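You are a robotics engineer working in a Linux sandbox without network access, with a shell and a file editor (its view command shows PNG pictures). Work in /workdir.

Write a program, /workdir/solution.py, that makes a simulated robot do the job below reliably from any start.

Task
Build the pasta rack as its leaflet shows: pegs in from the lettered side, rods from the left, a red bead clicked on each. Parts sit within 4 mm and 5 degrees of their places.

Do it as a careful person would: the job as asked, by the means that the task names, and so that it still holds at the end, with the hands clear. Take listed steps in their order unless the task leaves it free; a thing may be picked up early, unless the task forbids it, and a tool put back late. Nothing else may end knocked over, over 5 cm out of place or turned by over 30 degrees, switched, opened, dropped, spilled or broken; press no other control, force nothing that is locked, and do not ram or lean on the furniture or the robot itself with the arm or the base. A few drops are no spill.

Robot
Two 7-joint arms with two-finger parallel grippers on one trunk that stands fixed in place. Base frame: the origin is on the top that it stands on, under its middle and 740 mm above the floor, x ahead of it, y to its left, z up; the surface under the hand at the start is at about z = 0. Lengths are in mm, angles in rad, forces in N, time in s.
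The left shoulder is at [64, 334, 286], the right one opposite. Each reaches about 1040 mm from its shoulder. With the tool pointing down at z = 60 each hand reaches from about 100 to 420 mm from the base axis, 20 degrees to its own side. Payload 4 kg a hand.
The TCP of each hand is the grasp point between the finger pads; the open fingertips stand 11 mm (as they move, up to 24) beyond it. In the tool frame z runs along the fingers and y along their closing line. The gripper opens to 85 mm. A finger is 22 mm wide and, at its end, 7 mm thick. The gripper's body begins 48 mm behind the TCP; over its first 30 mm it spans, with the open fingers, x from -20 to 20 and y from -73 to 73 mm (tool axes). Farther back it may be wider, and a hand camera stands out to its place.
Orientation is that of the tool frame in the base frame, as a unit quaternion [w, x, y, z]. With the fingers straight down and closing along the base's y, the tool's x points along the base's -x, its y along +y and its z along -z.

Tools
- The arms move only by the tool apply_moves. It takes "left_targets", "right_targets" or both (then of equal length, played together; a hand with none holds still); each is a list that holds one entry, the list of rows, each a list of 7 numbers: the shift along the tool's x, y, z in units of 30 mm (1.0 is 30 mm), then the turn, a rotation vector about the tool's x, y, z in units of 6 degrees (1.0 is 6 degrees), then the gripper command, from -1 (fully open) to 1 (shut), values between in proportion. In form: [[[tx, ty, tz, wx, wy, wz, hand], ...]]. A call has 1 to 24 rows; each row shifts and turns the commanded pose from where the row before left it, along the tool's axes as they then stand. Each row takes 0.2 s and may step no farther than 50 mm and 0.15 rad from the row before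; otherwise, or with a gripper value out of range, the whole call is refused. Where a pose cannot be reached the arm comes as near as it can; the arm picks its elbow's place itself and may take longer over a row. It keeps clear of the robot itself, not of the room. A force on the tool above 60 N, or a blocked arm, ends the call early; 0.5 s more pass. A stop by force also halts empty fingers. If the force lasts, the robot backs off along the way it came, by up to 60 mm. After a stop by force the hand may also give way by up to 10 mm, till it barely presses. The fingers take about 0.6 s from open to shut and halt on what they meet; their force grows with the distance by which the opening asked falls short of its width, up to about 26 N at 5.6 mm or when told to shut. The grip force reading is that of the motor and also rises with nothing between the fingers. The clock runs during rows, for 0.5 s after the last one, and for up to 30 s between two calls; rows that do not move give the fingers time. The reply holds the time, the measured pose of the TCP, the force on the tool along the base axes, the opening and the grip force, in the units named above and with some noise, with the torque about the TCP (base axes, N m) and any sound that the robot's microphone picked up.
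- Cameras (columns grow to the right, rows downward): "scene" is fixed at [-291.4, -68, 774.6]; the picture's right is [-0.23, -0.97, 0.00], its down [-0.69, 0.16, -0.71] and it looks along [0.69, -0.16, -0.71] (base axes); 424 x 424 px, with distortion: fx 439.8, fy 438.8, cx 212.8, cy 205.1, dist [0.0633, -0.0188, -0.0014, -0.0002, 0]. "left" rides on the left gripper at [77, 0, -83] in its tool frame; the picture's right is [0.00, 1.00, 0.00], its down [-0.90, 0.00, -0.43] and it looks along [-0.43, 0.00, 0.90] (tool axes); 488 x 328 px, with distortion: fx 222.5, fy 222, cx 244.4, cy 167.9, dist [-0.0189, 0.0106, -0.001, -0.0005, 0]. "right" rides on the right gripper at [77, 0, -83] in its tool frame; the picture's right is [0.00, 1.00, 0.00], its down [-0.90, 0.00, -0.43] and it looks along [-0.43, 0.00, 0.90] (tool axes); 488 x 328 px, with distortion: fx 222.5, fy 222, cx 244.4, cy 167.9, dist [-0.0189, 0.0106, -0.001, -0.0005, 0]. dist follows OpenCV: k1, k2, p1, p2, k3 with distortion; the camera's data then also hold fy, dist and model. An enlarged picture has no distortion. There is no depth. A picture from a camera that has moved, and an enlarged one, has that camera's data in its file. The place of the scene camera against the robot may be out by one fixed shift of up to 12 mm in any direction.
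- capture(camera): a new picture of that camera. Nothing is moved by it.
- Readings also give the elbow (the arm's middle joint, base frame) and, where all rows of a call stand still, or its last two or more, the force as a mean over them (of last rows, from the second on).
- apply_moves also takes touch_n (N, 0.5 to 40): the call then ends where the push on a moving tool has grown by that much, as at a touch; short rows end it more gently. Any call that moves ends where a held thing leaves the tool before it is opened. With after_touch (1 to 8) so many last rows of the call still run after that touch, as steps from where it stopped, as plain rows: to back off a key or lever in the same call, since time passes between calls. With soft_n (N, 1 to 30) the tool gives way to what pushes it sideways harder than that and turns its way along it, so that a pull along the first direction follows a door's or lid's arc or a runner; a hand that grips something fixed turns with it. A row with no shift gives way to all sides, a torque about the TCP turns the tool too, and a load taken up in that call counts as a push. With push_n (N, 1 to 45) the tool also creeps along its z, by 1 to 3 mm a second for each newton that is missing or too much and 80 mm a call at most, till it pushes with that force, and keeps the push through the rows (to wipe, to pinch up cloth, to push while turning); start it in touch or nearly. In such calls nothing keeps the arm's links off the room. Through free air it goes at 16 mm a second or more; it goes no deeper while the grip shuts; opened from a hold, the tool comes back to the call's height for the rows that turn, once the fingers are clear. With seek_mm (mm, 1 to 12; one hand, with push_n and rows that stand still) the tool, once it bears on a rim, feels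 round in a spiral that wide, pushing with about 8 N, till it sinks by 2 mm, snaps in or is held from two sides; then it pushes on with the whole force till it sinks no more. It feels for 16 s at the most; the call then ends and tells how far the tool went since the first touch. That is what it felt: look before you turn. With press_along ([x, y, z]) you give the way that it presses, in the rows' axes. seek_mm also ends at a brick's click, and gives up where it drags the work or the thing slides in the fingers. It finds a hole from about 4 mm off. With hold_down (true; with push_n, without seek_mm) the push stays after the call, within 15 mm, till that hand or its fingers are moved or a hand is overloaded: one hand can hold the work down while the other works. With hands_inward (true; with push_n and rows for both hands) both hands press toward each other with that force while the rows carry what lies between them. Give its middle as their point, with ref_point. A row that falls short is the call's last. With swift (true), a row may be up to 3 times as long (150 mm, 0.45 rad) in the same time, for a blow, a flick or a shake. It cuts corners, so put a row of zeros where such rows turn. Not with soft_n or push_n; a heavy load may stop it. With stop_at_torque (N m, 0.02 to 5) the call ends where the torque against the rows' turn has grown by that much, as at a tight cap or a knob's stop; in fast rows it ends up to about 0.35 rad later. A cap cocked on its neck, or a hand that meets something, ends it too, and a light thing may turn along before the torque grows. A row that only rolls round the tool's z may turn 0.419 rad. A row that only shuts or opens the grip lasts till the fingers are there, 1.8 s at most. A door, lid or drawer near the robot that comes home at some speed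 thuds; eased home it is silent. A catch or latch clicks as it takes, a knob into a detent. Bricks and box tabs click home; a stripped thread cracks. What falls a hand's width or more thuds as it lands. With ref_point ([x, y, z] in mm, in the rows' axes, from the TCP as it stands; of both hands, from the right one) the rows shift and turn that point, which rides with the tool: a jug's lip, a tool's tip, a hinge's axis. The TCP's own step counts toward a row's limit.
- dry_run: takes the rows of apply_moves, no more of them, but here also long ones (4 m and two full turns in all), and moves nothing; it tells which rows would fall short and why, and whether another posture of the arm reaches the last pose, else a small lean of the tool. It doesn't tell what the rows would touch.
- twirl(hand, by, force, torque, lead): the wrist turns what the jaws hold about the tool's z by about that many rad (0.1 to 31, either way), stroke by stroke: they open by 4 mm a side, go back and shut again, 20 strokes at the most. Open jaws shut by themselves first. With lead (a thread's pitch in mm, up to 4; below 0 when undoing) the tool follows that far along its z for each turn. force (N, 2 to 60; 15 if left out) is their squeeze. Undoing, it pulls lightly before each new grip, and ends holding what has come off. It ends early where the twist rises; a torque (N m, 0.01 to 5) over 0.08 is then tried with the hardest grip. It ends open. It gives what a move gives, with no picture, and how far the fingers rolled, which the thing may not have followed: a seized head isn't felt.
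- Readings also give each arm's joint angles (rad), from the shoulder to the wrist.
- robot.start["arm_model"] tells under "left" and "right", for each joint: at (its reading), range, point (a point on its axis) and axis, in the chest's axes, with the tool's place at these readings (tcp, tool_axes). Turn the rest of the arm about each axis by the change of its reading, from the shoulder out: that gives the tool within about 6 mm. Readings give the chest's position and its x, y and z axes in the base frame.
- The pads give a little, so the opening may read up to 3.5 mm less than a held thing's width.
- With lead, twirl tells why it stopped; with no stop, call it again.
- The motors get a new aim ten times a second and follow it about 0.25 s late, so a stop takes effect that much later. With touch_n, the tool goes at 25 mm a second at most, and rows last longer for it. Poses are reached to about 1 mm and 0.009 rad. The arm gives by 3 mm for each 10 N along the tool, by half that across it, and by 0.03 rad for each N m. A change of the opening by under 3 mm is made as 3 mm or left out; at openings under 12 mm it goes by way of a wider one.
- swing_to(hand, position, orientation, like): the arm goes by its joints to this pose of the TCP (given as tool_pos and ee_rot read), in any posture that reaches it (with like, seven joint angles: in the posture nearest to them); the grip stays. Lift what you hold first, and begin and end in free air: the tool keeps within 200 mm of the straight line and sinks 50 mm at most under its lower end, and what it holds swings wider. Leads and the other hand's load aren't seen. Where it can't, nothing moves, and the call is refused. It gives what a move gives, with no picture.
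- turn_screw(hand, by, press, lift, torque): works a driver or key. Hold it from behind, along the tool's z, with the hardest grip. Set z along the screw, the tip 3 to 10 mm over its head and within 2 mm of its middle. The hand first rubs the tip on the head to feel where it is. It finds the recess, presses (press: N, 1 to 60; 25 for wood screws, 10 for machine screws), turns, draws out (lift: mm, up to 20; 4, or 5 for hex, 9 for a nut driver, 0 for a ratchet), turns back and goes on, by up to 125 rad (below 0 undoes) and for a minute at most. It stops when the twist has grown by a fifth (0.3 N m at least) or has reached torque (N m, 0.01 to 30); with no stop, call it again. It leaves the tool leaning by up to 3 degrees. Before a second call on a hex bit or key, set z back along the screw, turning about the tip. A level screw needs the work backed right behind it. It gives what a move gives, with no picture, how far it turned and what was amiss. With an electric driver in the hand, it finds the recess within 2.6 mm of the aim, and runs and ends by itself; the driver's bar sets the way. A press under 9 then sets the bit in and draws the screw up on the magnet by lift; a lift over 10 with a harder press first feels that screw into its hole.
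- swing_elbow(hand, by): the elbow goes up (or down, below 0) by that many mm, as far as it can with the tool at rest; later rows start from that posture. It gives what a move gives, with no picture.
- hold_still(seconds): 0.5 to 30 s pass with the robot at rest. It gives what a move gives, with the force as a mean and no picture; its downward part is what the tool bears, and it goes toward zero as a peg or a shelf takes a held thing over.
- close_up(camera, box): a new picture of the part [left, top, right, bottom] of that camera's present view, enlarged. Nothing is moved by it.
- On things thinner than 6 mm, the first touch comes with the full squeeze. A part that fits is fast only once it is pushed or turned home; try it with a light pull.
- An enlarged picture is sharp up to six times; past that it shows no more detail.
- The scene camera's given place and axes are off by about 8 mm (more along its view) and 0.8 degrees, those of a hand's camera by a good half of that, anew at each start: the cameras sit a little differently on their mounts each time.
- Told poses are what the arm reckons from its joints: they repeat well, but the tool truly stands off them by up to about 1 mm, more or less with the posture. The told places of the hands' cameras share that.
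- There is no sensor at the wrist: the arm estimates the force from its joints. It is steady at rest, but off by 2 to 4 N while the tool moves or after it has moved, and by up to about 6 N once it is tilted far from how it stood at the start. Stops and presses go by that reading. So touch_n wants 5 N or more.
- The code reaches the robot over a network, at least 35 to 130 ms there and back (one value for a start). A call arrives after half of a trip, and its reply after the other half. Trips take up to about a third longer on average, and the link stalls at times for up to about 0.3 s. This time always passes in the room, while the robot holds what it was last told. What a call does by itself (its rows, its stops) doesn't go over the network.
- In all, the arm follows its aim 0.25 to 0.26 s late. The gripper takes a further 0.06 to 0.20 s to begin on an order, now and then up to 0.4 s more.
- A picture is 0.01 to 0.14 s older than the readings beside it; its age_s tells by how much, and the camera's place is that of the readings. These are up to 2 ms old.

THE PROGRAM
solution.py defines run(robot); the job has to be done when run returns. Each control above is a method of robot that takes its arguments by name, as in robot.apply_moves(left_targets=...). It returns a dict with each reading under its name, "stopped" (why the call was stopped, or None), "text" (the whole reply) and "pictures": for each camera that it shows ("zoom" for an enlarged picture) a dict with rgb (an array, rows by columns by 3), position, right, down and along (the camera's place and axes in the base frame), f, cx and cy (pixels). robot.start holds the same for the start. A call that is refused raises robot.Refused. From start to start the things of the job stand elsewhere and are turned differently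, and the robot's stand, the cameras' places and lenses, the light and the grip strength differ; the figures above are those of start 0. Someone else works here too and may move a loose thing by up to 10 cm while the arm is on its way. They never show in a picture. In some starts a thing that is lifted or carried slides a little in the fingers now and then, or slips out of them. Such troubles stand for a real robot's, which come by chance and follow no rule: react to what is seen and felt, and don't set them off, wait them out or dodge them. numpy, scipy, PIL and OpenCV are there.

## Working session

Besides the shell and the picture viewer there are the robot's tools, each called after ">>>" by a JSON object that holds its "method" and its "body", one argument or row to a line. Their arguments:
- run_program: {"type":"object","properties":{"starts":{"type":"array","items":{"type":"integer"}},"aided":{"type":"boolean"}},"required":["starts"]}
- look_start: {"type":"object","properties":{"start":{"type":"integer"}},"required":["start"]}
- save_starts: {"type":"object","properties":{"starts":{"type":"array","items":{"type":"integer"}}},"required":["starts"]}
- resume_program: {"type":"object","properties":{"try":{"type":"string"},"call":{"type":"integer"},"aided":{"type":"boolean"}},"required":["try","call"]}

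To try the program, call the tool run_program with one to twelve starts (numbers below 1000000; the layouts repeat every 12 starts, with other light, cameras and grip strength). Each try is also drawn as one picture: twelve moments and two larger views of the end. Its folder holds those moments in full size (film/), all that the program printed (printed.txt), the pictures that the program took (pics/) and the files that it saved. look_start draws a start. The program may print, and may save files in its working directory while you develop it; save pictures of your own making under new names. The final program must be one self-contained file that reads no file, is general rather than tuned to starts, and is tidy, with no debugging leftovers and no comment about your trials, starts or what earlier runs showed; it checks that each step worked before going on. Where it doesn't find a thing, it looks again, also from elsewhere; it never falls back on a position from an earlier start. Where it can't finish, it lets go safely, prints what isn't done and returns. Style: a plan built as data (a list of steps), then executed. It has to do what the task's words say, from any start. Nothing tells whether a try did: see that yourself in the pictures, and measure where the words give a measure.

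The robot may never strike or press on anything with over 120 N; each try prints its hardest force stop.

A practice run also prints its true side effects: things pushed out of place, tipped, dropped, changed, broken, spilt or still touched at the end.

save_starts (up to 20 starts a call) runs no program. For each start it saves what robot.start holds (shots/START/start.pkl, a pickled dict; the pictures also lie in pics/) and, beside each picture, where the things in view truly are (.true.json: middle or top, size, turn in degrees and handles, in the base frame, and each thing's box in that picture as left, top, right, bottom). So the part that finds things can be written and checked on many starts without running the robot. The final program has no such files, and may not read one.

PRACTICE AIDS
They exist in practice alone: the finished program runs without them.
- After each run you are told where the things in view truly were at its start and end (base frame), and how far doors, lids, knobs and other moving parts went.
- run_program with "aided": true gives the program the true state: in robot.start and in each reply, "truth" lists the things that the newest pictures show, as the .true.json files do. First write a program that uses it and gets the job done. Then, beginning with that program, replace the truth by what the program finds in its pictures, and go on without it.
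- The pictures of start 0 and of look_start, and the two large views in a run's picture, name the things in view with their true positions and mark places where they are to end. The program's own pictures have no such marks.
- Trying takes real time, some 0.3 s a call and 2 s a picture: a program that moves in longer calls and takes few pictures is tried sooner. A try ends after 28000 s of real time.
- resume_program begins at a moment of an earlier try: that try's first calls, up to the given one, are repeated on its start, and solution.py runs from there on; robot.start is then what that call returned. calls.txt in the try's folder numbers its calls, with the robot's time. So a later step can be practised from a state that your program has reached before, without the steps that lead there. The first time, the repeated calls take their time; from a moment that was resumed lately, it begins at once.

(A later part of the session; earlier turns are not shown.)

```bash
cd /workdir && cat src/c_fit.py src/d_arms.py
```

```text
# ------------------------------------------------------------------ pictures and edge fitting

class Loose:
    """A pose that a fit may adjust, each of its six freedoms by about its leeway.

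    The freedoms are along and about the axes of the pivot, a pose given like T itself.
    """

    def __init__(self, T, leeway, pivot=None, start=(0, 0, 0, 0, 0, 0)):
        self.pivot = T if pivot is None else pivot
        self.rest, self.leeway, self.d = inv(self.pivot) @ T, np.array(leeway, float), np.array(start, float)
        self.doubt = self.leeway.copy()

    @property
    def T(self):
        return self.pivot @ twist(self.d) @ self.rest

    @property
    def strain(self):
        return ((self.d / np.maximum(self.leeway, 1e-6)) ** 2).sum()


class View:
    """One picture, with where its camera stood and what the robot hid in it."""

    def __init__(self, picture, mount, hand=None, lens=None, opening=0.0, balls=NO_BALLS):
        self.rgb = np.asarray(picture["rgb"])
        self.height, self.width = self.rgb.shape[:2]
        axes = np.column_stack([picture["right"], picture["down"], picture["along"]])
        self.told = pose(picture["position"], Rotation.from_matrix(axes).as_matrix())
        self.f = np.array([picture["f"], picture.get("fy", picture["f"])], float)
        self.centre = np.array([picture["cx"], picture["cy"]], float) - 0.5
        self.dist = picture.get("dist")
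        self.mount, self.hand, self.lens, self.opening, self.balls = mount, hand, lens, opening, balls
        self.slack = Loose(np.eye(4), (0.3, 0.3, 0.3, 0.06, 0.06, 0.06))
        self.blurred = {}

    @property
    def camera(self):
        return self.told @ self.mount.T @ self.slack.T

    @property
    def tool(self):
        """The pose of the tool that bears this camera."""
        return self.told @ inv(self.lens)

    def of(self, T):
        return inv(self.camera) @ T

    def of_held(self, T):
        return inv(self.lens @ self.mount.T) @ T

    def hides(self, seen, margin=1.5):
        """Which points, given in the camera's frame, lie behind a part of the robot."""
        hidden = behind_balls(self.camera[:3, 3], carry(self.camera, seen), self.balls)
        if self.hand:
            camera = self.lens @ self.mount.T
            for centre, half in finger_shape(self.opening).boxes:
                hidden |= behind_box(camera[:3, 3], carry(camera, seen), centre, half + margin)
        return hidden

    def pixels(self, q):
        """Pixels of points given in the camera's frame; far outside for what is out of sight."""
        depth = np.maximum(q[..., 2:], 1e-3)
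        xy = q[..., :2] / depth
        r2 = (xy ** 2).sum(-1, keepdims=True)
        if self.dist is not None:
            k1, k2, p1, p2 = self.dist[:4]
            x, y = xy[..., :1], xy[..., 1:]
            xy = xy * (1 + k1 * r2 + k2 * r2 ** 2) + np.concatenate(
                [2 * p1 * x * y + p2 * (r2 + 2 * x * x), 2 * p2 * x * y + p1 * (r2 + 2 * y * y)], -1)
        return np.where(r2 < 2.5, xy * self.f + self.centre, -1e4)

    def project(self, points):
        return self.pixels(carry(inv(self.camera), points))

    def inside(self, uv, border=2):
        return ((uv >= border) & (uv <= np.array([self.width, self.height]) - 1 - border)).all(-1)


def sample(image, uv):
    uv = np.asarray(uv, np.float32)
    flat = uv.reshape(-1, 2)
    rows = -(-len(flat) // 1000)
    padded = np.zeros((max(rows, 1) * 1000, 2), np.float32)
    padded[:len(flat)] = flat
    out = cv2.remap(image, padded.reshape(-1, 1000, 2), None, cv2.INTER_LINEAR, borderMode=cv2.BORDER_REPLICATE)
    return out.reshape((-1,) + image.shape[2:])[:len(flat)].reshape(uv.shape[:-1] + image.shape[2:])


def behind_box(eye, points, centre, half):
    """Whether the sight line from the eye to each point passes through an upright box."""
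    ray = points - eye
    ray = np.where(np.abs(ray) < 1e-9, 1e-9, ray)
    a, b = (centre - half - eye) / ray, (centre + half - eye) / ray
    enter, leave = np.minimum(a, b).max(-1), np.maximum(a, b).min(-1)
    return (enter < leave) & (enter < 1) & (leave > 0)


def behind_balls(eye, points, balls):
    """Whether the sight line from the eye to each point passes through one of the balls."""
    centres, length = balls[:, :3] - eye, np.linalg.norm(points - eye, axis=1, keepdims=True)
    along = (points - eye) / length @ centres.T
    return (((centres ** 2).sum(1) - along ** 2 < balls[:, 3] ** 2) & (along > 0) & (along < length)).any(1)


class Sight:
    """A shape in a view; place() gives its pose in that camera's frame."""

    def __init__(self, view, shape, place, screens=()):
        self.view, self.shape, self.place, self.screens = view, shape, place, screens

    def outline(self):
        """The points of the shape's edges that should show, with their tangents and edge numbers."""
        T = self.place()
        points, tangents, edge = self.shape.outline(inv(T)[:3, 3])
        seen = carry(T, points)
        keep = self.view.inside(self.view.pixels(seen), 4) & ~self.view.hides(seen)
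        for shape, place, margin in self.screens:
            back = inv(place())
            for centre, half in shape.boxes:
                keep &= ~behind_box(back[:3, 3], carry(back, seen), centre, half + margin)
        return points[keep], tangents[keep], edge[keep]

    def profiles(self, reach):
        """Edge strength across each outline point, out to reach mm on both sides.

        A cylinder's sides are referred to its axis, as its apparent width says little about its distance.
        """
        rim, tangents, edge = self.outline()
        points = np.where(((edge < 0) & (tangents[:, 2] > 0.999))[:, None], rim * Z, rim)
        T, view = self.place(), self.view
        uv, anchor = view.pixels(carry(T, rim)), view.pixels(carry(T, points))
        along = view.pixels(carry(T, points + tangents * 0.1)) - anchor
        along /= np.linalg.norm(along, axis=1, keepdims=True) + 1e-9
        normal = along[:, ::-1] * (1, -1)
        scale = view.f[0] / np.median(carry(T, points)[:, 2]) if len(points) else 1.0
        span = max(reach * scale, 2.5)
        step = max(0.5, round(span / 7.5) / 4)
        offsets = np.arange(-np.ceil(span / step), np.ceil(span / step) + 1) * step
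        if step not in view.blurred:
            view.blurred[step] = cv2.GaussianBlur(view.rgb.astype(np.float32), (0, 0), max(0.8, step))
        image = view.blurred[step]
        line = uv[:, None] + offsets[:, None] * normal[:, None]
        gap = max(0.75, step) * normal[:, None]
        sides = [sum(sample(image, line + side * gap + k * along[:, None]) for k in (-2, 0, 2)) / 3
                 for side in (-1, 1)]
        change = (sides[1] - sides[0]) / (np.maximum(sides[0], sides[1]).mean(-1, keepdims=True) + 25)
        grey = change.mean(-1)
        strength = np.sqrt(grey ** 2 + 4 * ((change - grey[..., None]) ** 2).mean(-1))
        steep = np.linalg.norm(sides[1] - sides[0], axis=-1)
        strength[~view.inside(line)] = 0
        return points, edge, anchor, normal, offsets, strength, steep, scale

    def match(self, reach):
        """Pairs each outline point with the likeliest edge in the picture."""
        points, edge, uv, normal, offsets, strength, steep, self.scale = self.profiles(reach)
        peak = np.zeros_like(strength)
        peak[:, 1:-1] = (steep[:, 1:-1] >= steep[:, :-2]) & (steep[:, 1:-1] > steep[:, 2:])
        worth = np.sqrt(np.minimum(strength, 0.25))
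        shared = np.zeros_like(worth)
        for number in np.unique(edge):
            rows = edge == number
            shared[rows] = cv2.blur(worth[rows], (3, 9))
        score = peak * (strength > 0.02) * worth * shared * np.exp(-0.8 * (offsets / offsets[-1]) ** 2)
        best = np.clip(score.argmax(1), 1, len(offsets) - 2)
        rows = np.arange(len(points))
        found = score[rows, best] > 0
        a, b, c = (steep[rows, best + k] for k in (-1, 0, 1))
        fine = np.clip(0.5 * (a - c) / np.minimum(a - 2 * b + c, -1e-6), -0.5, 0.5)
        offset = offsets[best] + fine * (offsets[1] - offsets[0])
        self.points, self.normal, self.target = points, normal, uv + offset[:, None] * normal
        self.trust = np.minimum(strength[rows, best] / 0.1, 1.0) * found

    def errors(self):
        return ((self.view.pixels(carry(self.place(), self.points)) - self.target) * self.normal).sum(1)


class Fit(namedtuple("Fit", "support weakest count")):
    @property
    def good(self):
        return self.support > 0.55 and self.weakest > 0.17 and self.count >= 20


def fit(sights, looses, reaches=(6, 4, 2.5, 1.5, 1, 0.7)):
    """Adjusts the loose poses till the shapes' edges lie on the pictures' edges.

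    Tells what share of the edges was met: in all, and among those that bear on the worst freedom.
    """
    free = [(loose, k) for loose in looses for k in range(6) if loose.leeway[k] > 0]
    leeway = np.array([loose.leeway[k] for loose, k in free])
    for reach in reaches:
        for sight in sights:
            sight.match(reach)
        scale = np.concatenate([np.full(len(s.points), s.scale) for s in sights])
        trust = np.concatenate([s.trust for s in sights])
        noise = 1.5 + 0.6 * scale
        errors = np.concatenate([s.errors() for s in sights])
        slopes = np.zeros((len(errors), len(free)))
        for column, (loose, k) in enumerate(free):
            loose.d[k] += 0.01
            slopes[:, column] = (np.concatenate([s.errors() for s in sights]) - errors) / 0.01
            loose.d[k] -= 0.01
        slopes[np.abs(slopes) > 1e3] = 0
        now = np.array([loose.d[k] for loose, k in free])
        step = np.zeros(len(free))
        for share, pull in ((1.0, 0.1), (0.6, 0.1), (0.4, 0.1), (0.3, 0.1), (0.25, 0.1), (0.25, 1.0)):
            width = np.maximum(share * reach * scale, 0.6 + 0.1 * scale)
            weight = trust / noise ** 2 / (1 + ((errors + slopes @ step) / width) ** 2) ** 2
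            hessian = slopes.T @ (slopes * weight[:, None]) + np.diag(pull / leeway ** 2)
            step = -np.linalg.solve(hessian, slopes.T @ (weight * errors) + pull * now / leeway ** 2)
        for (loose, k), change, doubt in zip(free, step, np.sqrt(np.diag(np.linalg.inv(hessian)))):
            loose.d[k] += change
            loose.doubt[k] = doubt
    met = np.minimum(2 * trust, 1) / (1 + ((errors + slopes @ step) / (0.8 + 0.6 * scale)) ** 4)
    slopes, blind = slopes / noise[:, None], np.eye(len(free)) / 1.5 ** 2
    shares = np.linalg.eigvals(np.linalg.solve(slopes.T @ slopes + blind, slopes.T @ (slopes * met[:, None]) + blind))
    return Fit(met.sum() / max(len(met), 1), shares.real.min(), len(met))


def best_fit(sights, guesses, enough=0.9):
    """Fits from one guess after another, till one is good enough, and gives the best.

    A guess is a handicap and a loose pose; sights(loose) gives the sights that depend on it.
    """
    best = -np.inf, None, None
    for handicap, loose in guesses:
        result = fit(sights(loose), [loose])
        score = (result.support + result.weakest) / 2 - handicap - 0.01 * loose.strain
        if score > best[0]:
            best = score, loose, result
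        if score > enough:
            break
    return best[1:]


# ------------------------------------------------------------------ the arms' kinematics and bulk

WRIST = 309.5
LIMIT_MARGIN = 0.12
TRUNK = np.array([[0, 0, 25, 55], [0, 0, 65, 50], [-50, 0, 80, 50]] + [[-45, 0, z, 34] for z in range(120, 1150, 40)], float)


def hand_balls(opening):
    """Balls (x, y, z, radius) in the tool's frame that fill the hand."""
    tip, pad = tip_reach(opening), opening / 2
    outer = np.array([0, 53.5 + 0.11 * opening, -64 - 0.22 * opening])
    knuckle, root = np.array([0, pad + 26, tip - 53]), np.array([0, 13, -78])
    finger = [(x, pad + 3.5, tip - 3.5, 3.8) for x in (-7.5, 0, 7.5)]
    finger += [(x, pad + 6.5, tip - z, 7.2) for x in (-4.5, 4.5) for z in (12, 22, 32)]
    finger += [(*(knuckle + (outer - knuckle) * s), 10.5) for s in (0, 0.25, 0.5, 0.75, 1)]
    finger += [(*(np.array([x, pad + 7.5, tip - 43]) * (1 - s) + s * (root + x * X)), 8)
               for x in (-9, 9) for s in (0, 0.25, 0.5)]
    finger += [(0, pad + 16, tip - 49, 10), (0, 22, -72, 23), (64, 33, -151, 24), (-40, 12, -100, 23)]
    finger = np.array(finger, float)
    body = [(0, 0, -68, 23), (0, 0, -122, 48), (83, 0, -96, 25), (55, 0, -112, 15), (64, 0, -151, 22)]
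    body += [(0, 0, z, 48) for z in (-165, -200, -235, -270)]
    return np.vstack([finger, finger * (1, -1, 1, 1), body])


def spin(axis, angles):
    K = np.cross(np.eye(3), axis)
    return np.eye(3) + np.sin(angles)[:, None, None] * K + (1 - np.cos(angles))[:, None, None] * (K @ K)


class Arm:
    """One arm's kinematics, for many postures at once."""

    def __init__(self, model, chest):
        self.at = np.array(model["at"])
        self.low, self.high = np.array(model["range"]).T
        self.axis = unit(np.array(model["axis"]) @ chest[:3, :3].T)
        self.point = carry(chest, model["point"])
        axes = Rotation.from_matrix(np.array(model["tool_axes"]).T).as_matrix()
        self.home = chest @ pose(model["tcp"], axes)
        self.shoulder = np.r_[self.point[0, :2], self.point[1, 2]]
        self.upper, self.fore = (np.linalg.norm(self.point[k + 2] - self.point[k]) for k in (1, 3))
        turns, _ = self.links(np.zeros((1, 7)))
        upright = np.array([turns[k][0] @ self.axis[k] for k in range(7)])
        self.sense = np.sign([upright[k, 1 if k % 2 else 2] for k in range(7)])
        self.upright = self.tool(np.zeros((1, 7)))[0, :3, :3]
        self.column = np.array([(*self.shoulder[:2], z, 52) for z in range(20, 240, 35)] + [(*self.shoulder, 70)])

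    def links(self, q):
        R, t, turns, shifts = np.eye(3)[None], np.zeros((1, 3)), [], []
        for k in range(7):
            step = spin(self.axis[k], q[:, k] - self.at[k])
            t = t + (R @ (self.point[k] - step @ self.point[k])[..., None])[..., 0]
            R = R @ step
            turns.append(R)
            shifts.append(t)
        return turns, shifts

    def tool(self, q, links=None):
        turns, shifts = links or self.links(q)
        T = np.tile(np.eye(4), (len(q), 1, 1))
        T[:, :3, :3], T[:, :3, 3] = turns[6], shifts[6]
        return T @ self.home

    def solve(self, T, q, rounds=6):
        """The postures nearest to q that put the tool at T, and which of them truly do."""
        for k in range(rounds + 1):
            turns, shifts = links = self.links(q)
            now = self.tool(q, links)
            error = np.hstack([(T[:3, 3] - now[:, :3, 3]) / 300,
                               0.5 * np.cross(now[:, :3, :3], T[:3, :3], axis=-2).sum(-1)])
            if k == rounds or np.abs(error).max() < 3e-4:
                break
            axes = np.stack([R @ a for R, a in zip(turns, self.axis)], 1)
            points = np.stack([R @ p + t for R, t, p in zip(turns, shifts, self.point)], 1)
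            J = np.concatenate([np.cross(axes, now[:, None, :3, 3] - points) / 300, axes], 2)
            pull = np.linalg.solve(J.transpose(0, 2, 1) @ J + 1e-3 * np.eye(6), error[..., None])
            q = q + np.clip((J @ pull)[..., 0], -0.3, 0.3)
        return q, (np.abs(error).max(1) < 3e-3) & (self.room(q) > 0)

    def room(self, q):
        """How far the postures stay from the joints' limits, beyond a margin."""
        return np.minimum(q - self.low, self.high - q).min(-1) - LIMIT_MARGIN

    def stretch(self, T):
        """How awkward the wrist's distance from the shoulder is: 0 at best, 1 at the limits."""
        span = np.linalg.norm(T[..., :3, 3] - WRIST * T[..., :3, 2] - self.shoulder, axis=-1)
        least = np.sqrt(self.upper ** 2 + self.fore ** 2 + 2 * self.upper * self.fore * np.cos(self.high[3] - LIMIT_MARGIN))
        most = self.upper + self.fore - 12
        return ((2 * span - least - most) / (most - least)) ** 4

    def postures(self, T, swivels=(0, -20, 20, -40, 40, -65, 65)):
        """Postures for a tool pose, with the elbow swung by these angles from its highest place."""
        reach = T[:3, 3] - WRIST * T[:3, 2] - self.shoulder
        span = np.linalg.norm(reach)
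        if not abs(self.upper - self.fore) + 20 < span < self.upper + self.fore - 12:
            return np.zeros((0, 7))
        axes = facing(X, reach, Z + 1e-3 * X)[:3, :3]
        ahead = (self.upper ** 2 - self.fore ** 2 + span ** 2) / (2 * span)
        swivel, shoulder, wrist = np.array(list(itertools.product(np.radians(swivels), (1, -1), (1, -1)))).T
        elbow = ahead * axes[:, 2] + np.sqrt(self.upper ** 2 - ahead ** 2) * (
            np.cos(swivel)[:, None] * axes[:, 0] + np.sin(swivel)[:, None] * axes[:, 1])
        R, angles = np.eye(3)[None], []
        for way, sign in ((elbow, shoulder), (reach - elbow, 1), (T[:3, :3] @ self.upright.T[:, 2], wrist)):
            local = (R.transpose(0, 2, 1) @ unit(way)[..., None])[..., 0]
            angles += [np.arctan2(sign * local[:, 1], sign * local[:, 0]), sign * np.arccos(np.clip(local[:, 2], -1, 1))]
            R = R @ spin(Z, angles[-2]) @ spin(Y, angles[-1])
        rest = R.transpose(0, 2, 1) @ T[:3, :3] @ self.upright.T
        q = np.column_stack(angles + [np.arctan2(rest[:, 1, 0], rest[:, 0, 0])]) * self.sense
        q, good = self.solve(T, q[self.room(q) > -0.1]) if (self.room(q) > -0.1).any() else (q, np.zeros(len(q), bool))
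        return q[good]

    def hop(self, start, goal, longest):
        """The next posture on the way to goal such that no part of the arm dips lower than a swing allows."""
        for count in range(int(np.abs(goal - start).max() / longest) + 1, 30):
            q = np.linspace(start, start + (goal - start) / count, 9)
            tool, limbs = self.tool(q)[:, 2, 3], self.balls(q, np.zeros((0, 4)))[0][:, 6:, 2].min(1)
            ends = min(tool[0], tool[-1])
            if tool.min() > ends - 25 and limbs.min() > min(ends + 5, limbs[0] - 30):
                break
        return goal if count == 1 else q[-1]

    def balls(self, q, tool_balls):
        """Centres and radii of the balls that fill the arm's links and what its tool bears."""
        turns, shifts = links = self.links(q)
        shoulder, elbow, wrist = (turns[k] @ self.point[k] + shifts[k] for k in (1, 3, 5))
        limbs = [shoulder + (elbow - shoulder) * s for s in np.linspace(0.15, 1, 7)]
        limbs += [elbow + (wrist - elbow) * s for s in np.linspace(0.2, 1, 6)]
        T = self.tool(q, links)
        borne = tool_balls[:, :3] @ T[:, :3, :3].transpose(0, 2, 1) + T[:, None, :3, 3]
        radii = np.r_[62, 56, 54, 54, 56, 62, 72, 60, 52, 48, 48, 50, 58, tool_balls[:, 3]]
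        return np.concatenate([np.stack(limbs, 1), borne], 1), radii


LIMB_BALLS = 13


def box_gaps(box, centres, radii):
    """How far each ball stays from a placed box."""
    beyond = np.abs(carry(box[0], centres)) - box[1]
    return np.linalg.norm(np.maximum(beyond, 0), axis=-1) + np.minimum(beyond.max(-1), 0) - radii


class Space:
    """The room that one arm has among boxes, walls and other balls.

    Its tool bears the hand's balls and the load's; the load may touch the boxes called mates.
    """

    def __init__(self, arm, hand, load, boxes, mates, walls, others):
        self.arm, self.tool_balls, self.walls, self.others = arm, np.vstack([hand, load]), walls, others
        self.bare = LIMB_BALLS + len(hand)
        self.boxes = [(box, np.inf) for box in boxes] + [(box, self.bare) for box in mates]
        self.top = max((box[2][1][2] for box, _ in self.boxes), default=0)

    def surroundings(self, centres, radii, first=0):
        """For each set of balls, its least distance from the table, the walls and the boxes."""
        padded = radii + np.where(radii > 40, 10, 0)
        gaps = centres[..., 2] - radii + np.where(np.arange(len(radii)) + first < self.bare, 0.5, 6)
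        for normal, offset in self.walls:
            gaps = np.minimum(gaps, offset - centres @ normal - padded)
        rows, columns = np.nonzero(centres[..., 2] - padded < self.top + 30)
        near, size, least = centres[rows, columns], padded[columns], gaps[rows, columns]
        if len(near):
            reach = size[:, None] + 30
            lowest, highest = near - reach, near + reach
            bottom, top = lowest.min(0), highest.max(0)
            for box, limit in self.boxes:
                low, high = box[2]
                if (top > low).all() and (bottom < high).all():
                    close = np.nonzero(((highest > low) & (lowest < high)).all(1) & (columns + first < limit))[0]
                    least[close] = np.minimum(least[close], box_gaps(box, near[close], size[close]))
            gaps[rows, columns] = least
        return gaps.min(1)

    def tool_clearance(self, poses):
        """The clearance of the hand and its load alone, at each of the tool's poses."""
        poses = np.array(poses)
        centres = self.tool_balls[:, :3] @ poses[:, :3, :3].transpose(0, 2, 1) + poses[:, None, :3, 3]
        return self.surroundings(centres, self.tool_balls[:, 3], LIMB_BALLS)

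    def clearance(self, q):
        centres, radii = self.arm.balls(q, self.tool_balls)
        least = self.surroundings(centres, radii)
        for balls, first, margin in ((self.others, 0, 14), (self.arm.column, 8, 8)):
            part = centres[:, first:]
            square = (part ** 2).sum(-1)[..., None] - 2 * part @ balls[:, :3].T + (balls[:, :3] ** 2).sum(-1)
            distance = np.sqrt(np.maximum(square, 0)) - balls[:, 3]
            least = np.minimum(least, (distance.min(2) - radii[first:]).min(1) - margin)
        own = np.linalg.norm(centres[:, LIMB_BALLS:, None] - centres[:, None, :8], axis=-1) - radii[:8]
        return np.minimum(np.minimum(least, (own.min(2) - radii[LIMB_BALLS:]).min(1)), 30)

    def follow(self, poses, starts=None):
        """Postures along straight moves through the poses: (postures, step, joint), and a cost for each."""
        path = [poses[0]]
        for a, b in zip(poses, poses[1:]):
            far, angle = apart(a, b)
            count = int(max(far / 25, angle / 8)) + 1
            path += [glide(a, b, (k + 1) / count) for k in range(count)]
        q = self.arm.postures(poses[0]) if starts is None else starts
        trail, least = q[:, None][:, :0], np.full(len(q), np.inf)
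        for T in path:
            if not len(q):
                break
            new, good = self.arm.solve(T, q)
            least = np.minimum(least, self.clearance(new))
            good &= (least > 0) & (np.abs(new - q).max(1) < 0.5)
            trail, q, least = np.concatenate([trail, new[:, None]], 1)[good], new[good], least[good]
        if not len(q):
            return trail, least
        strain = np.maximum(0.35 - self.arm.room(trail).min(1), 0) * 4
        strain += np.maximum(0.3 - np.abs(trail[..., 5]).min(1), 0) * 4 + np.maximum(0.6 - trail[..., 3].min(1), 0) * 4
        return trail, strain + np.maximum(12 - least, 0) * 0.15 + np.abs(trail[:, -1] - trail[:, 0]).max(1) * 0.5

    def route(self, start, goal, random):
        """Postures from start to goal with clear straight swings between them, or None."""
        ends = np.array([start, goal])
        spare = np.minimum(self.clearance(ends) - 1.5, 22)

        def clear(a, b):
            q = np.linspace(a, b, int(np.abs(b - a).max() / 0.035) + 2)
            away = np.abs(q[:, None] - ends).max(2)
            needed = np.minimum((spare + 60 * np.maximum(away - 0.05, 0)).min(1), 22)
            return all((self.clearance(q[k::4]) >= needed[k::4]).all() for k in (2, 0, 1, 3) if len(q) > k)

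        if clear(start, goal):
            return [start, goal]
        trees = [[[start]], [[goal]]]
        low, high = self.arm.low + LIMIT_MARGIN, self.arm.high - LIMIT_MARGIN
        for attempt in range(900):
            mine, theirs = trees[attempt % 2], trees[1 - attempt % 2]
            aim = np.clip(start + (goal - start) * random.random() + random.normal(0, 0.25 + attempt / 400, 7), low, high)
            trail = min(mine, key=lambda t: np.linalg.norm(t[-1] - aim))
            new = trail[-1] + (aim - trail[-1]) * min(1, 0.6 / np.linalg.norm(aim - trail[-1]))
            if clear(trail[-1], new):
                mine.append(trail + [new])
                link = min(theirs, key=lambda t: np.linalg.norm(t[-1] - new))
                if clear(new, link[-1]):
                    way = (trail + [new] + link[::-1])[::1 if attempt % 2 == 0 else -1]
                    return shorten(way, clear, random)
        return None


def glide(A, B, share):
    """The pose part of the way along a straight, evenly turning move."""
    return pose(A[:3, 3] + (B[:3, 3] - A[:3, 3]) * share, between(A, B, share)[:3, :3])


def shorten(way, clear, random):
    for _ in range(12):
        k = 0
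        while k < len(way) - 2:
            if clear(way[k], way[k + 2]):
                del way[k + 1]
            else:
                k += 1
        if len(way) > 2:
            k = random.integers(1, len(way) - 1)
            new = way[k] + (way[k - 1] + way[k + 1] - 2 * way[k]) * 0.2
            if clear(way[k - 1], new) and clear(new, way[k + 1]):
                way[k] = new
    return way


def placed_boxes(shape, T, margin=0.0):
    """A shape's boxes as the clearance test wants them."""
    boxes = []
    for centre, half in shape.boxes:
        frame, extent = T @ pose(centre), np.abs(T[:3, :3]) @ (half + margin)
        boxes.append((inv(frame), half + margin, (frame[:3, 3] - extent, frame[:3, 3] + extent)))
    return boxes


def filling_balls(load):
    """Balls that fill a load: a thing and its pose in the tool's frame."""
    balls = [np.zeros((0, 4))]
    for centre, half in load[0].shape.boxes if load else ():
        radius = min(half.min(), 15)
        spacing = max(radius, 8) * (1 if np.median(half) < 40 else 2.5)
        axes = [np.linspace(radius - h, h - radius, int(np.ceil((h - radius) / spacing)) + 1) for h in half]
        points = carry(load[1], centre + np.array(list(itertools.product(*axes))))
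        balls.append(np.column_stack([points, np.full(len(points), radius)]))
    return np.vstack(balls)
```

```bash
cd /workdir && cat src/e_rig.py
```

```text
# ------------------------------------------------------------------ driving the robot

OPEN = 85.0
Way = namedtuple("Way", "hand poses trail cost")


class Rig:
    """The robot's arms and cameras, and what is known of the things round them."""

    def __init__(self, robot):
        self.robot, self.reading = robot, robot.start
        chest = pose(robot.start["chest position"], Rotation.from_matrix(np.array(robot.start["chest axes"]).T).as_matrix())
        self.arms = {hand: Arm(robot.start["arm_model"][hand], chest) for hand in HANDS}
        self.mounts = {hand: Loose(np.eye(4), (5, 5, 12, 0.6, 0.6, 0.6)) for hand in HANDS}
        self.lens = {hand: inv(self.tool(hand)) @ View(robot.start["pictures"][hand], None).told for hand in HANDS}
        for lens in self.lens.values():
            lens[1, 3] = 0.0
        self.aim = {hand: self.tool(hand) for hand in HANDS}
        self.bias = {hand: np.eye(4) for hand in HANDS}
        self.asked = {hand: OPEN for hand in HANDS}
        self.load = {hand: None for hand in HANDS}
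        self.things, self.walls, self.edges, self.busy = [], [], [], set()
        self.random = np.random.default_rng(0)

    # readings

    def tool(self, hand):
        w, x, y, z = self.reading[hand + "_ee_rot"]
        return pose(self.reading[hand + "_tool_pos"], Rotation.from_quat([x, y, z, w]).as_matrix())

    def sighted(self, hand):
        """The tool's pose as its camera reckons it."""
        return self.tool(hand) @ self.bias[hand]

    def joints(self, hand):
        return np.array(self.reading[hand + "_joint angles"])

    def opening(self, hand):
        return self.reading[hand + "_grip_width"]

    def force(self, hand):
        return np.array(self.reading[hand + "_wrist_force"])

    def call(self, name, **arguments):
        self.reading = getattr(self.robot, name)(**arguments)
        return self.reading["stopped"]

    # room

    def body(self, hand, q=None):
        """The balls that fill an arm with its load, as it stands or in the given postures."""
        q = self.joints(hand)[None] if q is None else q
        borne = np.vstack([hand_balls(self.opening(hand)), filling_balls(self.load[hand])])
        centres, radii = self.arms[hand].balls(q, borne)
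        return np.column_stack([centres.reshape(-1, 3), np.tile(radii, len(q))])

    def fixed(self, hand):
        """The other arm's balls, if it is busy and can't make room."""
        return self.body(other(hand)) if other(hand) in self.busy else NO_BALLS

    def space(self, hand, opening=None, load=None, things=None, mates=(), partner=NO_BALLS):
        """The room for one arm among things; partner holds the other arm's balls, if it is to count."""
        held = [entry[0] for entry in (load, *self.load.values()) if entry]
        things = [thing for thing in (self.things if things is None else things) if thing not in held]
        boxes, touched = ([box for thing in things if (thing in mates) == wanted for box in placed_boxes(thing.shape, thing.T)]
                          for wanted in (False, True))
        others = [TRUNK, self.arms[other(hand)].column, partner]
        opening = self.opening(hand) if opening is None else opening
        return Space(self.arms[hand], hand_balls(opening), filling_balls(load), boxes, touched, self.walls, np.vstack(others))

    def way(self, hand, poses, space, starts=None):
        """The best posture for straight moves through the poses, or None."""
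        trail, cost = space.follow(poses, starts)
        if not len(trail):
            return None
        arm = self.arms[hand]
        elbow = arm.balls(trail[:, 0], np.zeros((0, 4)))[0][:, 6]
        cost = cost + (arm.shoulder[2] + arm.upper - elbow[:, 2]) / 300
        cost = cost + 0.3 * np.abs(trail[:, 0] - self.joints(hand)).max(1) + 0.1 * np.abs(trail[:, 0, [0, 2, 4]]).sum(1)
        return Way(hand, poses, trail[cost.argmin()], cost.min())

    # moves

    def rows(self, hand, poses, step, count=None):
        rows, now = [], self.aim[hand]
        for target in poses:
            far, angle = apart(now, target)
            steps, start = count or int(max(far / step, angle / min(6, step / 4))) + 1, now
            for k in range(steps):
                new = glide(start, target, (k + 1) / steps)
                d = untwist(inv(now) @ new)
                rows.append(([float(v) for v in np.r_[d[:3] / 30, d[3:] / 6, 1 - 2 * self.asked[hand] / OPEN]], new))
                now = new
        return rows

    def play(self, rows, **options):
        """Plays each hand's rows together, and tells why they were stopped, if they were."""
        for k in range(0, len(next(iter(rows.values()))), 24):
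            targets = {hand + "_targets": [[row for row, _ in part[k:k + 24]]] for hand, part in rows.items()}
            stopped = self.call("apply_moves", **targets, **options)
            for hand, part in rows.items():
                aim = part[k:k + 24][-1][1]
                astray = stopped or "push_n" in options or apart(aim, self.tool(hand))[0] > 15
                self.aim[hand] = self.tool(hand) if astray else aim
            if stopped and "left the tool" in stopped:
                raise Trouble("a part slipped out of the fingers")
            if stopped:
                return stopped
        return None

    def slide(self, hand, *poses, step=30, **options):
        """Moves the tool straight through the poses."""
        return self.play({hand: self.rows(hand, poses, step)}, **options)

    def trimmed(self, hand, T):
        """The aim that brings the tool, as its camera reckons it, to T."""
        return T @ inv(self.bias[hand])

    def settle(self, hand, T, point):
        """Moves the tool to T, and shifts it till a point that rides on it is where T puts it."""
        aim = self.trimmed(hand, T)
        for _ in range(4):
            self.slide(hand, aim, step=6)
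            error = carry(T, point) - carry(self.sighted(hand), point)
            if np.linalg.norm(error) < 0.55:
                break
            aim = moved(aim, np.clip(error, -3, 3) * 0.8)
        return self.aim[hand]

    def grip(self, hand, opening):
        self.asked[hand] = opening
        self.play({hand: self.rows(hand, [self.aim[hand]], 30)})
        return self.opening(hand)

    def swing(self, hand, T, q):
        x, y, z, w = Rotation.from_matrix(T[:3, :3]).as_quat()
        stopped = self.call("swing_to", hand=hand, position=[float(v) for v in T[:3, 3]],
                            orientation=[float(v) for v in (w, x, y, z)], like=[float(v) for v in q])
        self.aim[hand] = self.tool(hand) if stopped else T
        return stopped

    def travel(self, way, clear=NO_BALLS):
        """Takes an arm through free air to a way's first pose; the other arm makes room for it and for the balls given."""
        hand, partner = way.hand, other(way.hand)
        alone = self.space(hand, load=self.load[hand])
        needed = np.vstack([self.body(hand, way.trail[::2]), clear])
        for attempt in range(3):
            if partner in self.busy or self.space(partner, load=self.load[partner], things=[], partner=needed).clearance(
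                    self.joints(partner)[None])[0] > 10:
                space = self.space(hand, load=self.load[hand], partner=self.body(partner))
                route = space.route(self.joints(hand), way.trail[0], self.random)
                if route:
                    return self.follow(hand, route, way.poses[0])
                route = alone.route(self.joints(hand), way.trail[0], self.random)
                if not route or partner in self.busy:
                    break
                needed = np.vstack([needed] + [self.body(hand, np.linspace(a, b, 8)) for a, b in zip(route, route[1:])])
            self.park(partner, needed)
        raise Trouble("no clear route for the %s arm" % hand)

    def park(self, hand, avoid=NO_BALLS):
        """Puts an arm up where it is clear of the other arm and of the given balls."""
        arm, now, partner = self.arms[hand], self.joints(hand), self.body(other(hand))
        choices = np.array([(a, b * sign, 0 if sign > 0 else np.sign(now[2]) * 2.8, c, now[4] / 2, d, now[6])
                            for a in np.linspace(-2.8, 2.8, 15) for b in (-0.3, 0, 0.3, 0.6) for sign in (1, -1)
                            for c in (0.9, 1.5) for d in (1.2, -1.2)])
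        space = self.space(hand, load=self.load[hand], partner=partner)
        choices = choices[(space.clearance(choices) > 29) & (arm.tool(choices)[:, 2, 3] > 400)]
        wide = self.space(hand, load=self.load[hand], things=[], partner=np.vstack([partner, avoid + (0, 0, 0, 30)]))
        for q in sorted(choices, key=lambda q: np.abs(q - now).max() + 0.3 * np.abs(q - now).sum()):
            route = wide.clearance(q[None])[0] > 20 and space.route(now, q, self.random)
            if route:
                return self.follow(hand, route, arm.tool(q[None])[0])
        raise Trouble("no place to rest the %s arm" % hand)

    def follow(self, hand, route, end):
        """Swings along a route in hops that the arm will make as asked, and in shorter ones where those are refused."""
        arm, now, longest = self.arms[hand], route[0], 1.1
        for corner in route[1:]:
            while now is not corner:
                q = arm.hop(now, corner, longest)
                try:
                    stopped = self.swing(hand, end if q is route[-1] else arm.tool(q[None])[0], q)
                except self.robot.Refused as refusal:
                    note("refused", self, hand, q)
                    longest = np.abs(q - now).max() / 1.9
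                    if longest < 0.06:
                        raise Trouble("the %s arm refused a swing: %s" % (hand, refusal))
                    continue
                if stopped:
                    raise Trouble("the %s arm was stopped on its way: %s" % (hand, stopped))
                if np.abs(self.joints(hand) - q).max() > 0.25: note("astray", self, hand, q)
                if np.abs(self.joints(hand) - q).max() > 0.5:
                    raise Trouble("the %s arm took a way of its own" % hand)
                now, longest = q, 1.1

    # pictures

    def view(self, picture, hand):
        balls = [self.body(other(hand)), self.body(hand)[:LIMB_BALLS], TRUNK] + [arm.column for arm in self.arms.values()]
        view = View(picture, self.mounts[hand], hand, self.lens[hand], self.opening(hand), np.vstack(balls))
        self.bias[hand] = shift(*(inv(self.tool(hand)) @ view.tool)[:3, 3])
        return view

    def would_see(self, hand, points, opening, load=None):
        """Which points, given in the tool's frame, the hand's camera sees past its fingers and its load."""
        lens, whole = self.lens[hand] @ self.mounts[hand].T, View(self.robot.start["pictures"][hand], None)
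        shows = whole.inside(whole.pixels(carry(inv(lens), points)), 15)
        for shape, T in [(finger_shape(opening), pose())] + ([(load[0].shape, load[1])] if load else []):
            for centre, half in shape.boxes:
                shows &= ~behind_box(carry(inv(T), lens[:3, 3]), carry(inv(T), points), centre, half + 1)
        return shows

    def look(self, hand, points=None, border=15):
        """A picture from a hand's camera, enlarged to the given points with a border in mm."""
        if points is not None:
            whole = View(self.robot.start["pictures"][hand], None)
            seen = carry(inv(self.tool(hand) @ self.lens[hand] @ self.mounts[hand].T), points)
            uv = whole.pixels(seen)
            uv, pad = uv[uv[:, 0] > -1e3], border * whole.f[0] / max(np.median(seen[:, 2]), 50)
            if len(uv):
                size = np.array([whole.width, whole.height])
                low, high = np.clip(uv.min(0) - pad, 0, size), np.clip(uv.max(0) + pad, 0, size)
                span = size * np.clip(((high - low) / size).max(), 0.2, 1)
                low = np.clip((low + high - span) / 2, 0, size - span)
                if span[0] < 0.9 * size[0]:
                    box = [int(v) for v in np.r_[low, low + span]]
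                    return self.view(self.robot.close_up(camera=hand, box=box)["pictures"]["zoom"], hand)
        return self.view(self.robot.capture(camera=hand)["pictures"][hand], hand)

    def eye(self, hand):
        return carry(self.tool(hand), self.lens[hand][:3, 3])

    def in_view(self, hand, T, q, points, balls):
        """Whether the hand's camera would see all the points from the tool pose T, past the robot and the leaflet."""
        eye = carry(T, self.lens[hand][:3, 3])
        balls = [balls, TRUNK] + [arm.column for arm in self.arms.values()] + ([] if q is None else [self.body(hand, q[None])[:LIMB_BALLS]])
        hidden = behind_balls(eye, points, np.vstack(balls))
        for thing in self.things:
            for frame, half, _ in placed_boxes(thing.shape, thing.T) if thing.kind == "leaflet" else ():
                hidden |= behind_box(carry(frame, eye), carry(frame, points), 0, half)
        return not hidden.any() and self.would_see(hand, carry(inv(T), points), self.opening(hand), self.load[hand]).all()

    def vantage(self, hand, points, distances, slopes=(45, 60, 75, 89), avoid=NO_BALLS, dislike=lambda along: 0):
        """The way to a pose from which the hand's camera sees the points, or None.

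        dislike rates the ways of looking at them; the arm keeps clear of the balls to avoid.
        """
        fixed, now, middle = self.fixed(hand), self.tool(hand), (points.min(0) + points.max(0)) / 2
        space = self.space(hand, load=self.load[hand], partner=np.vstack([fixed, avoid + (0, 0, 0, 10)]))
        eyes = [(turn(Z, bearing) @ turn(Y, 90 + slope), distance) for slope in slopes for distance in distances
                for bearing in range(0, 360, 30 if slope < 80 else 360)]
        aims = [(turn(Z, roll) @ turn(X, -14) @ turn(Y, aside) @ inv(self.lens[hand] @ self.mounts[hand].T), abs(aside) / 100)
                for roll in range(0, 360, 45) for aside in (0, -24, 24)]
        poses = np.array([pose(middle) @ T @ shift(z=-distance) for T, distance in eyes])[:, None] @ np.array([T for T, _ in aims])
        costs = np.add.outer([dislike(T[:3, 2]) + distance / min(distances) for T, distance in eyes], [cost for _, cost in aims])
        poses, stretch, ways = poses.reshape(-1, 4, 4), self.arms[hand].stretch(poses).ravel(), []
        costs = costs.ravel() + stretch + np.linalg.norm(poses[:, :3, 3] - now[:3, 3], axis=1) / 600
        costs += (3 - (poses[:, :3, :3] * now[:3, :3]).sum((1, 2))) / 5
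        usable = np.nonzero((stretch < 1) & (costs < 50))[0]
        usable = usable[space.tool_clearance(poses[usable]) > 20] if len(usable) else usable
        for k in usable[np.argsort(costs[usable])]:
            way = self.in_view(hand, poses[k], None, points, fixed) and self.way(hand, [poses[k]], space)
            if way and self.in_view(hand, poses[k], way.trail[0], points, fixed):
                ways.append(way._replace(cost=way.cost + 2 * costs[k]))
            if len(ways) == 6:
                break
        return min(ways, key=lambda way: way.cost, default=None)

    def watch(self, hand, points, distances, **options):
        """Brings the hand's camera to where it sees the points."""
        way = self.vantage(hand, points, distances, **options)
        if not way:
            raise Trouble("no place from which the %s hand sees the work" % hand)
        lines = np.linspace(points, carry(way.poses[0], self.lens[hand][:3, 3]), 8).reshape(-1, 3)
        self.travel(way, np.column_stack([lines, np.full(len(lines), 10)]))
        self.call("hold_still", seconds=0.5)
```

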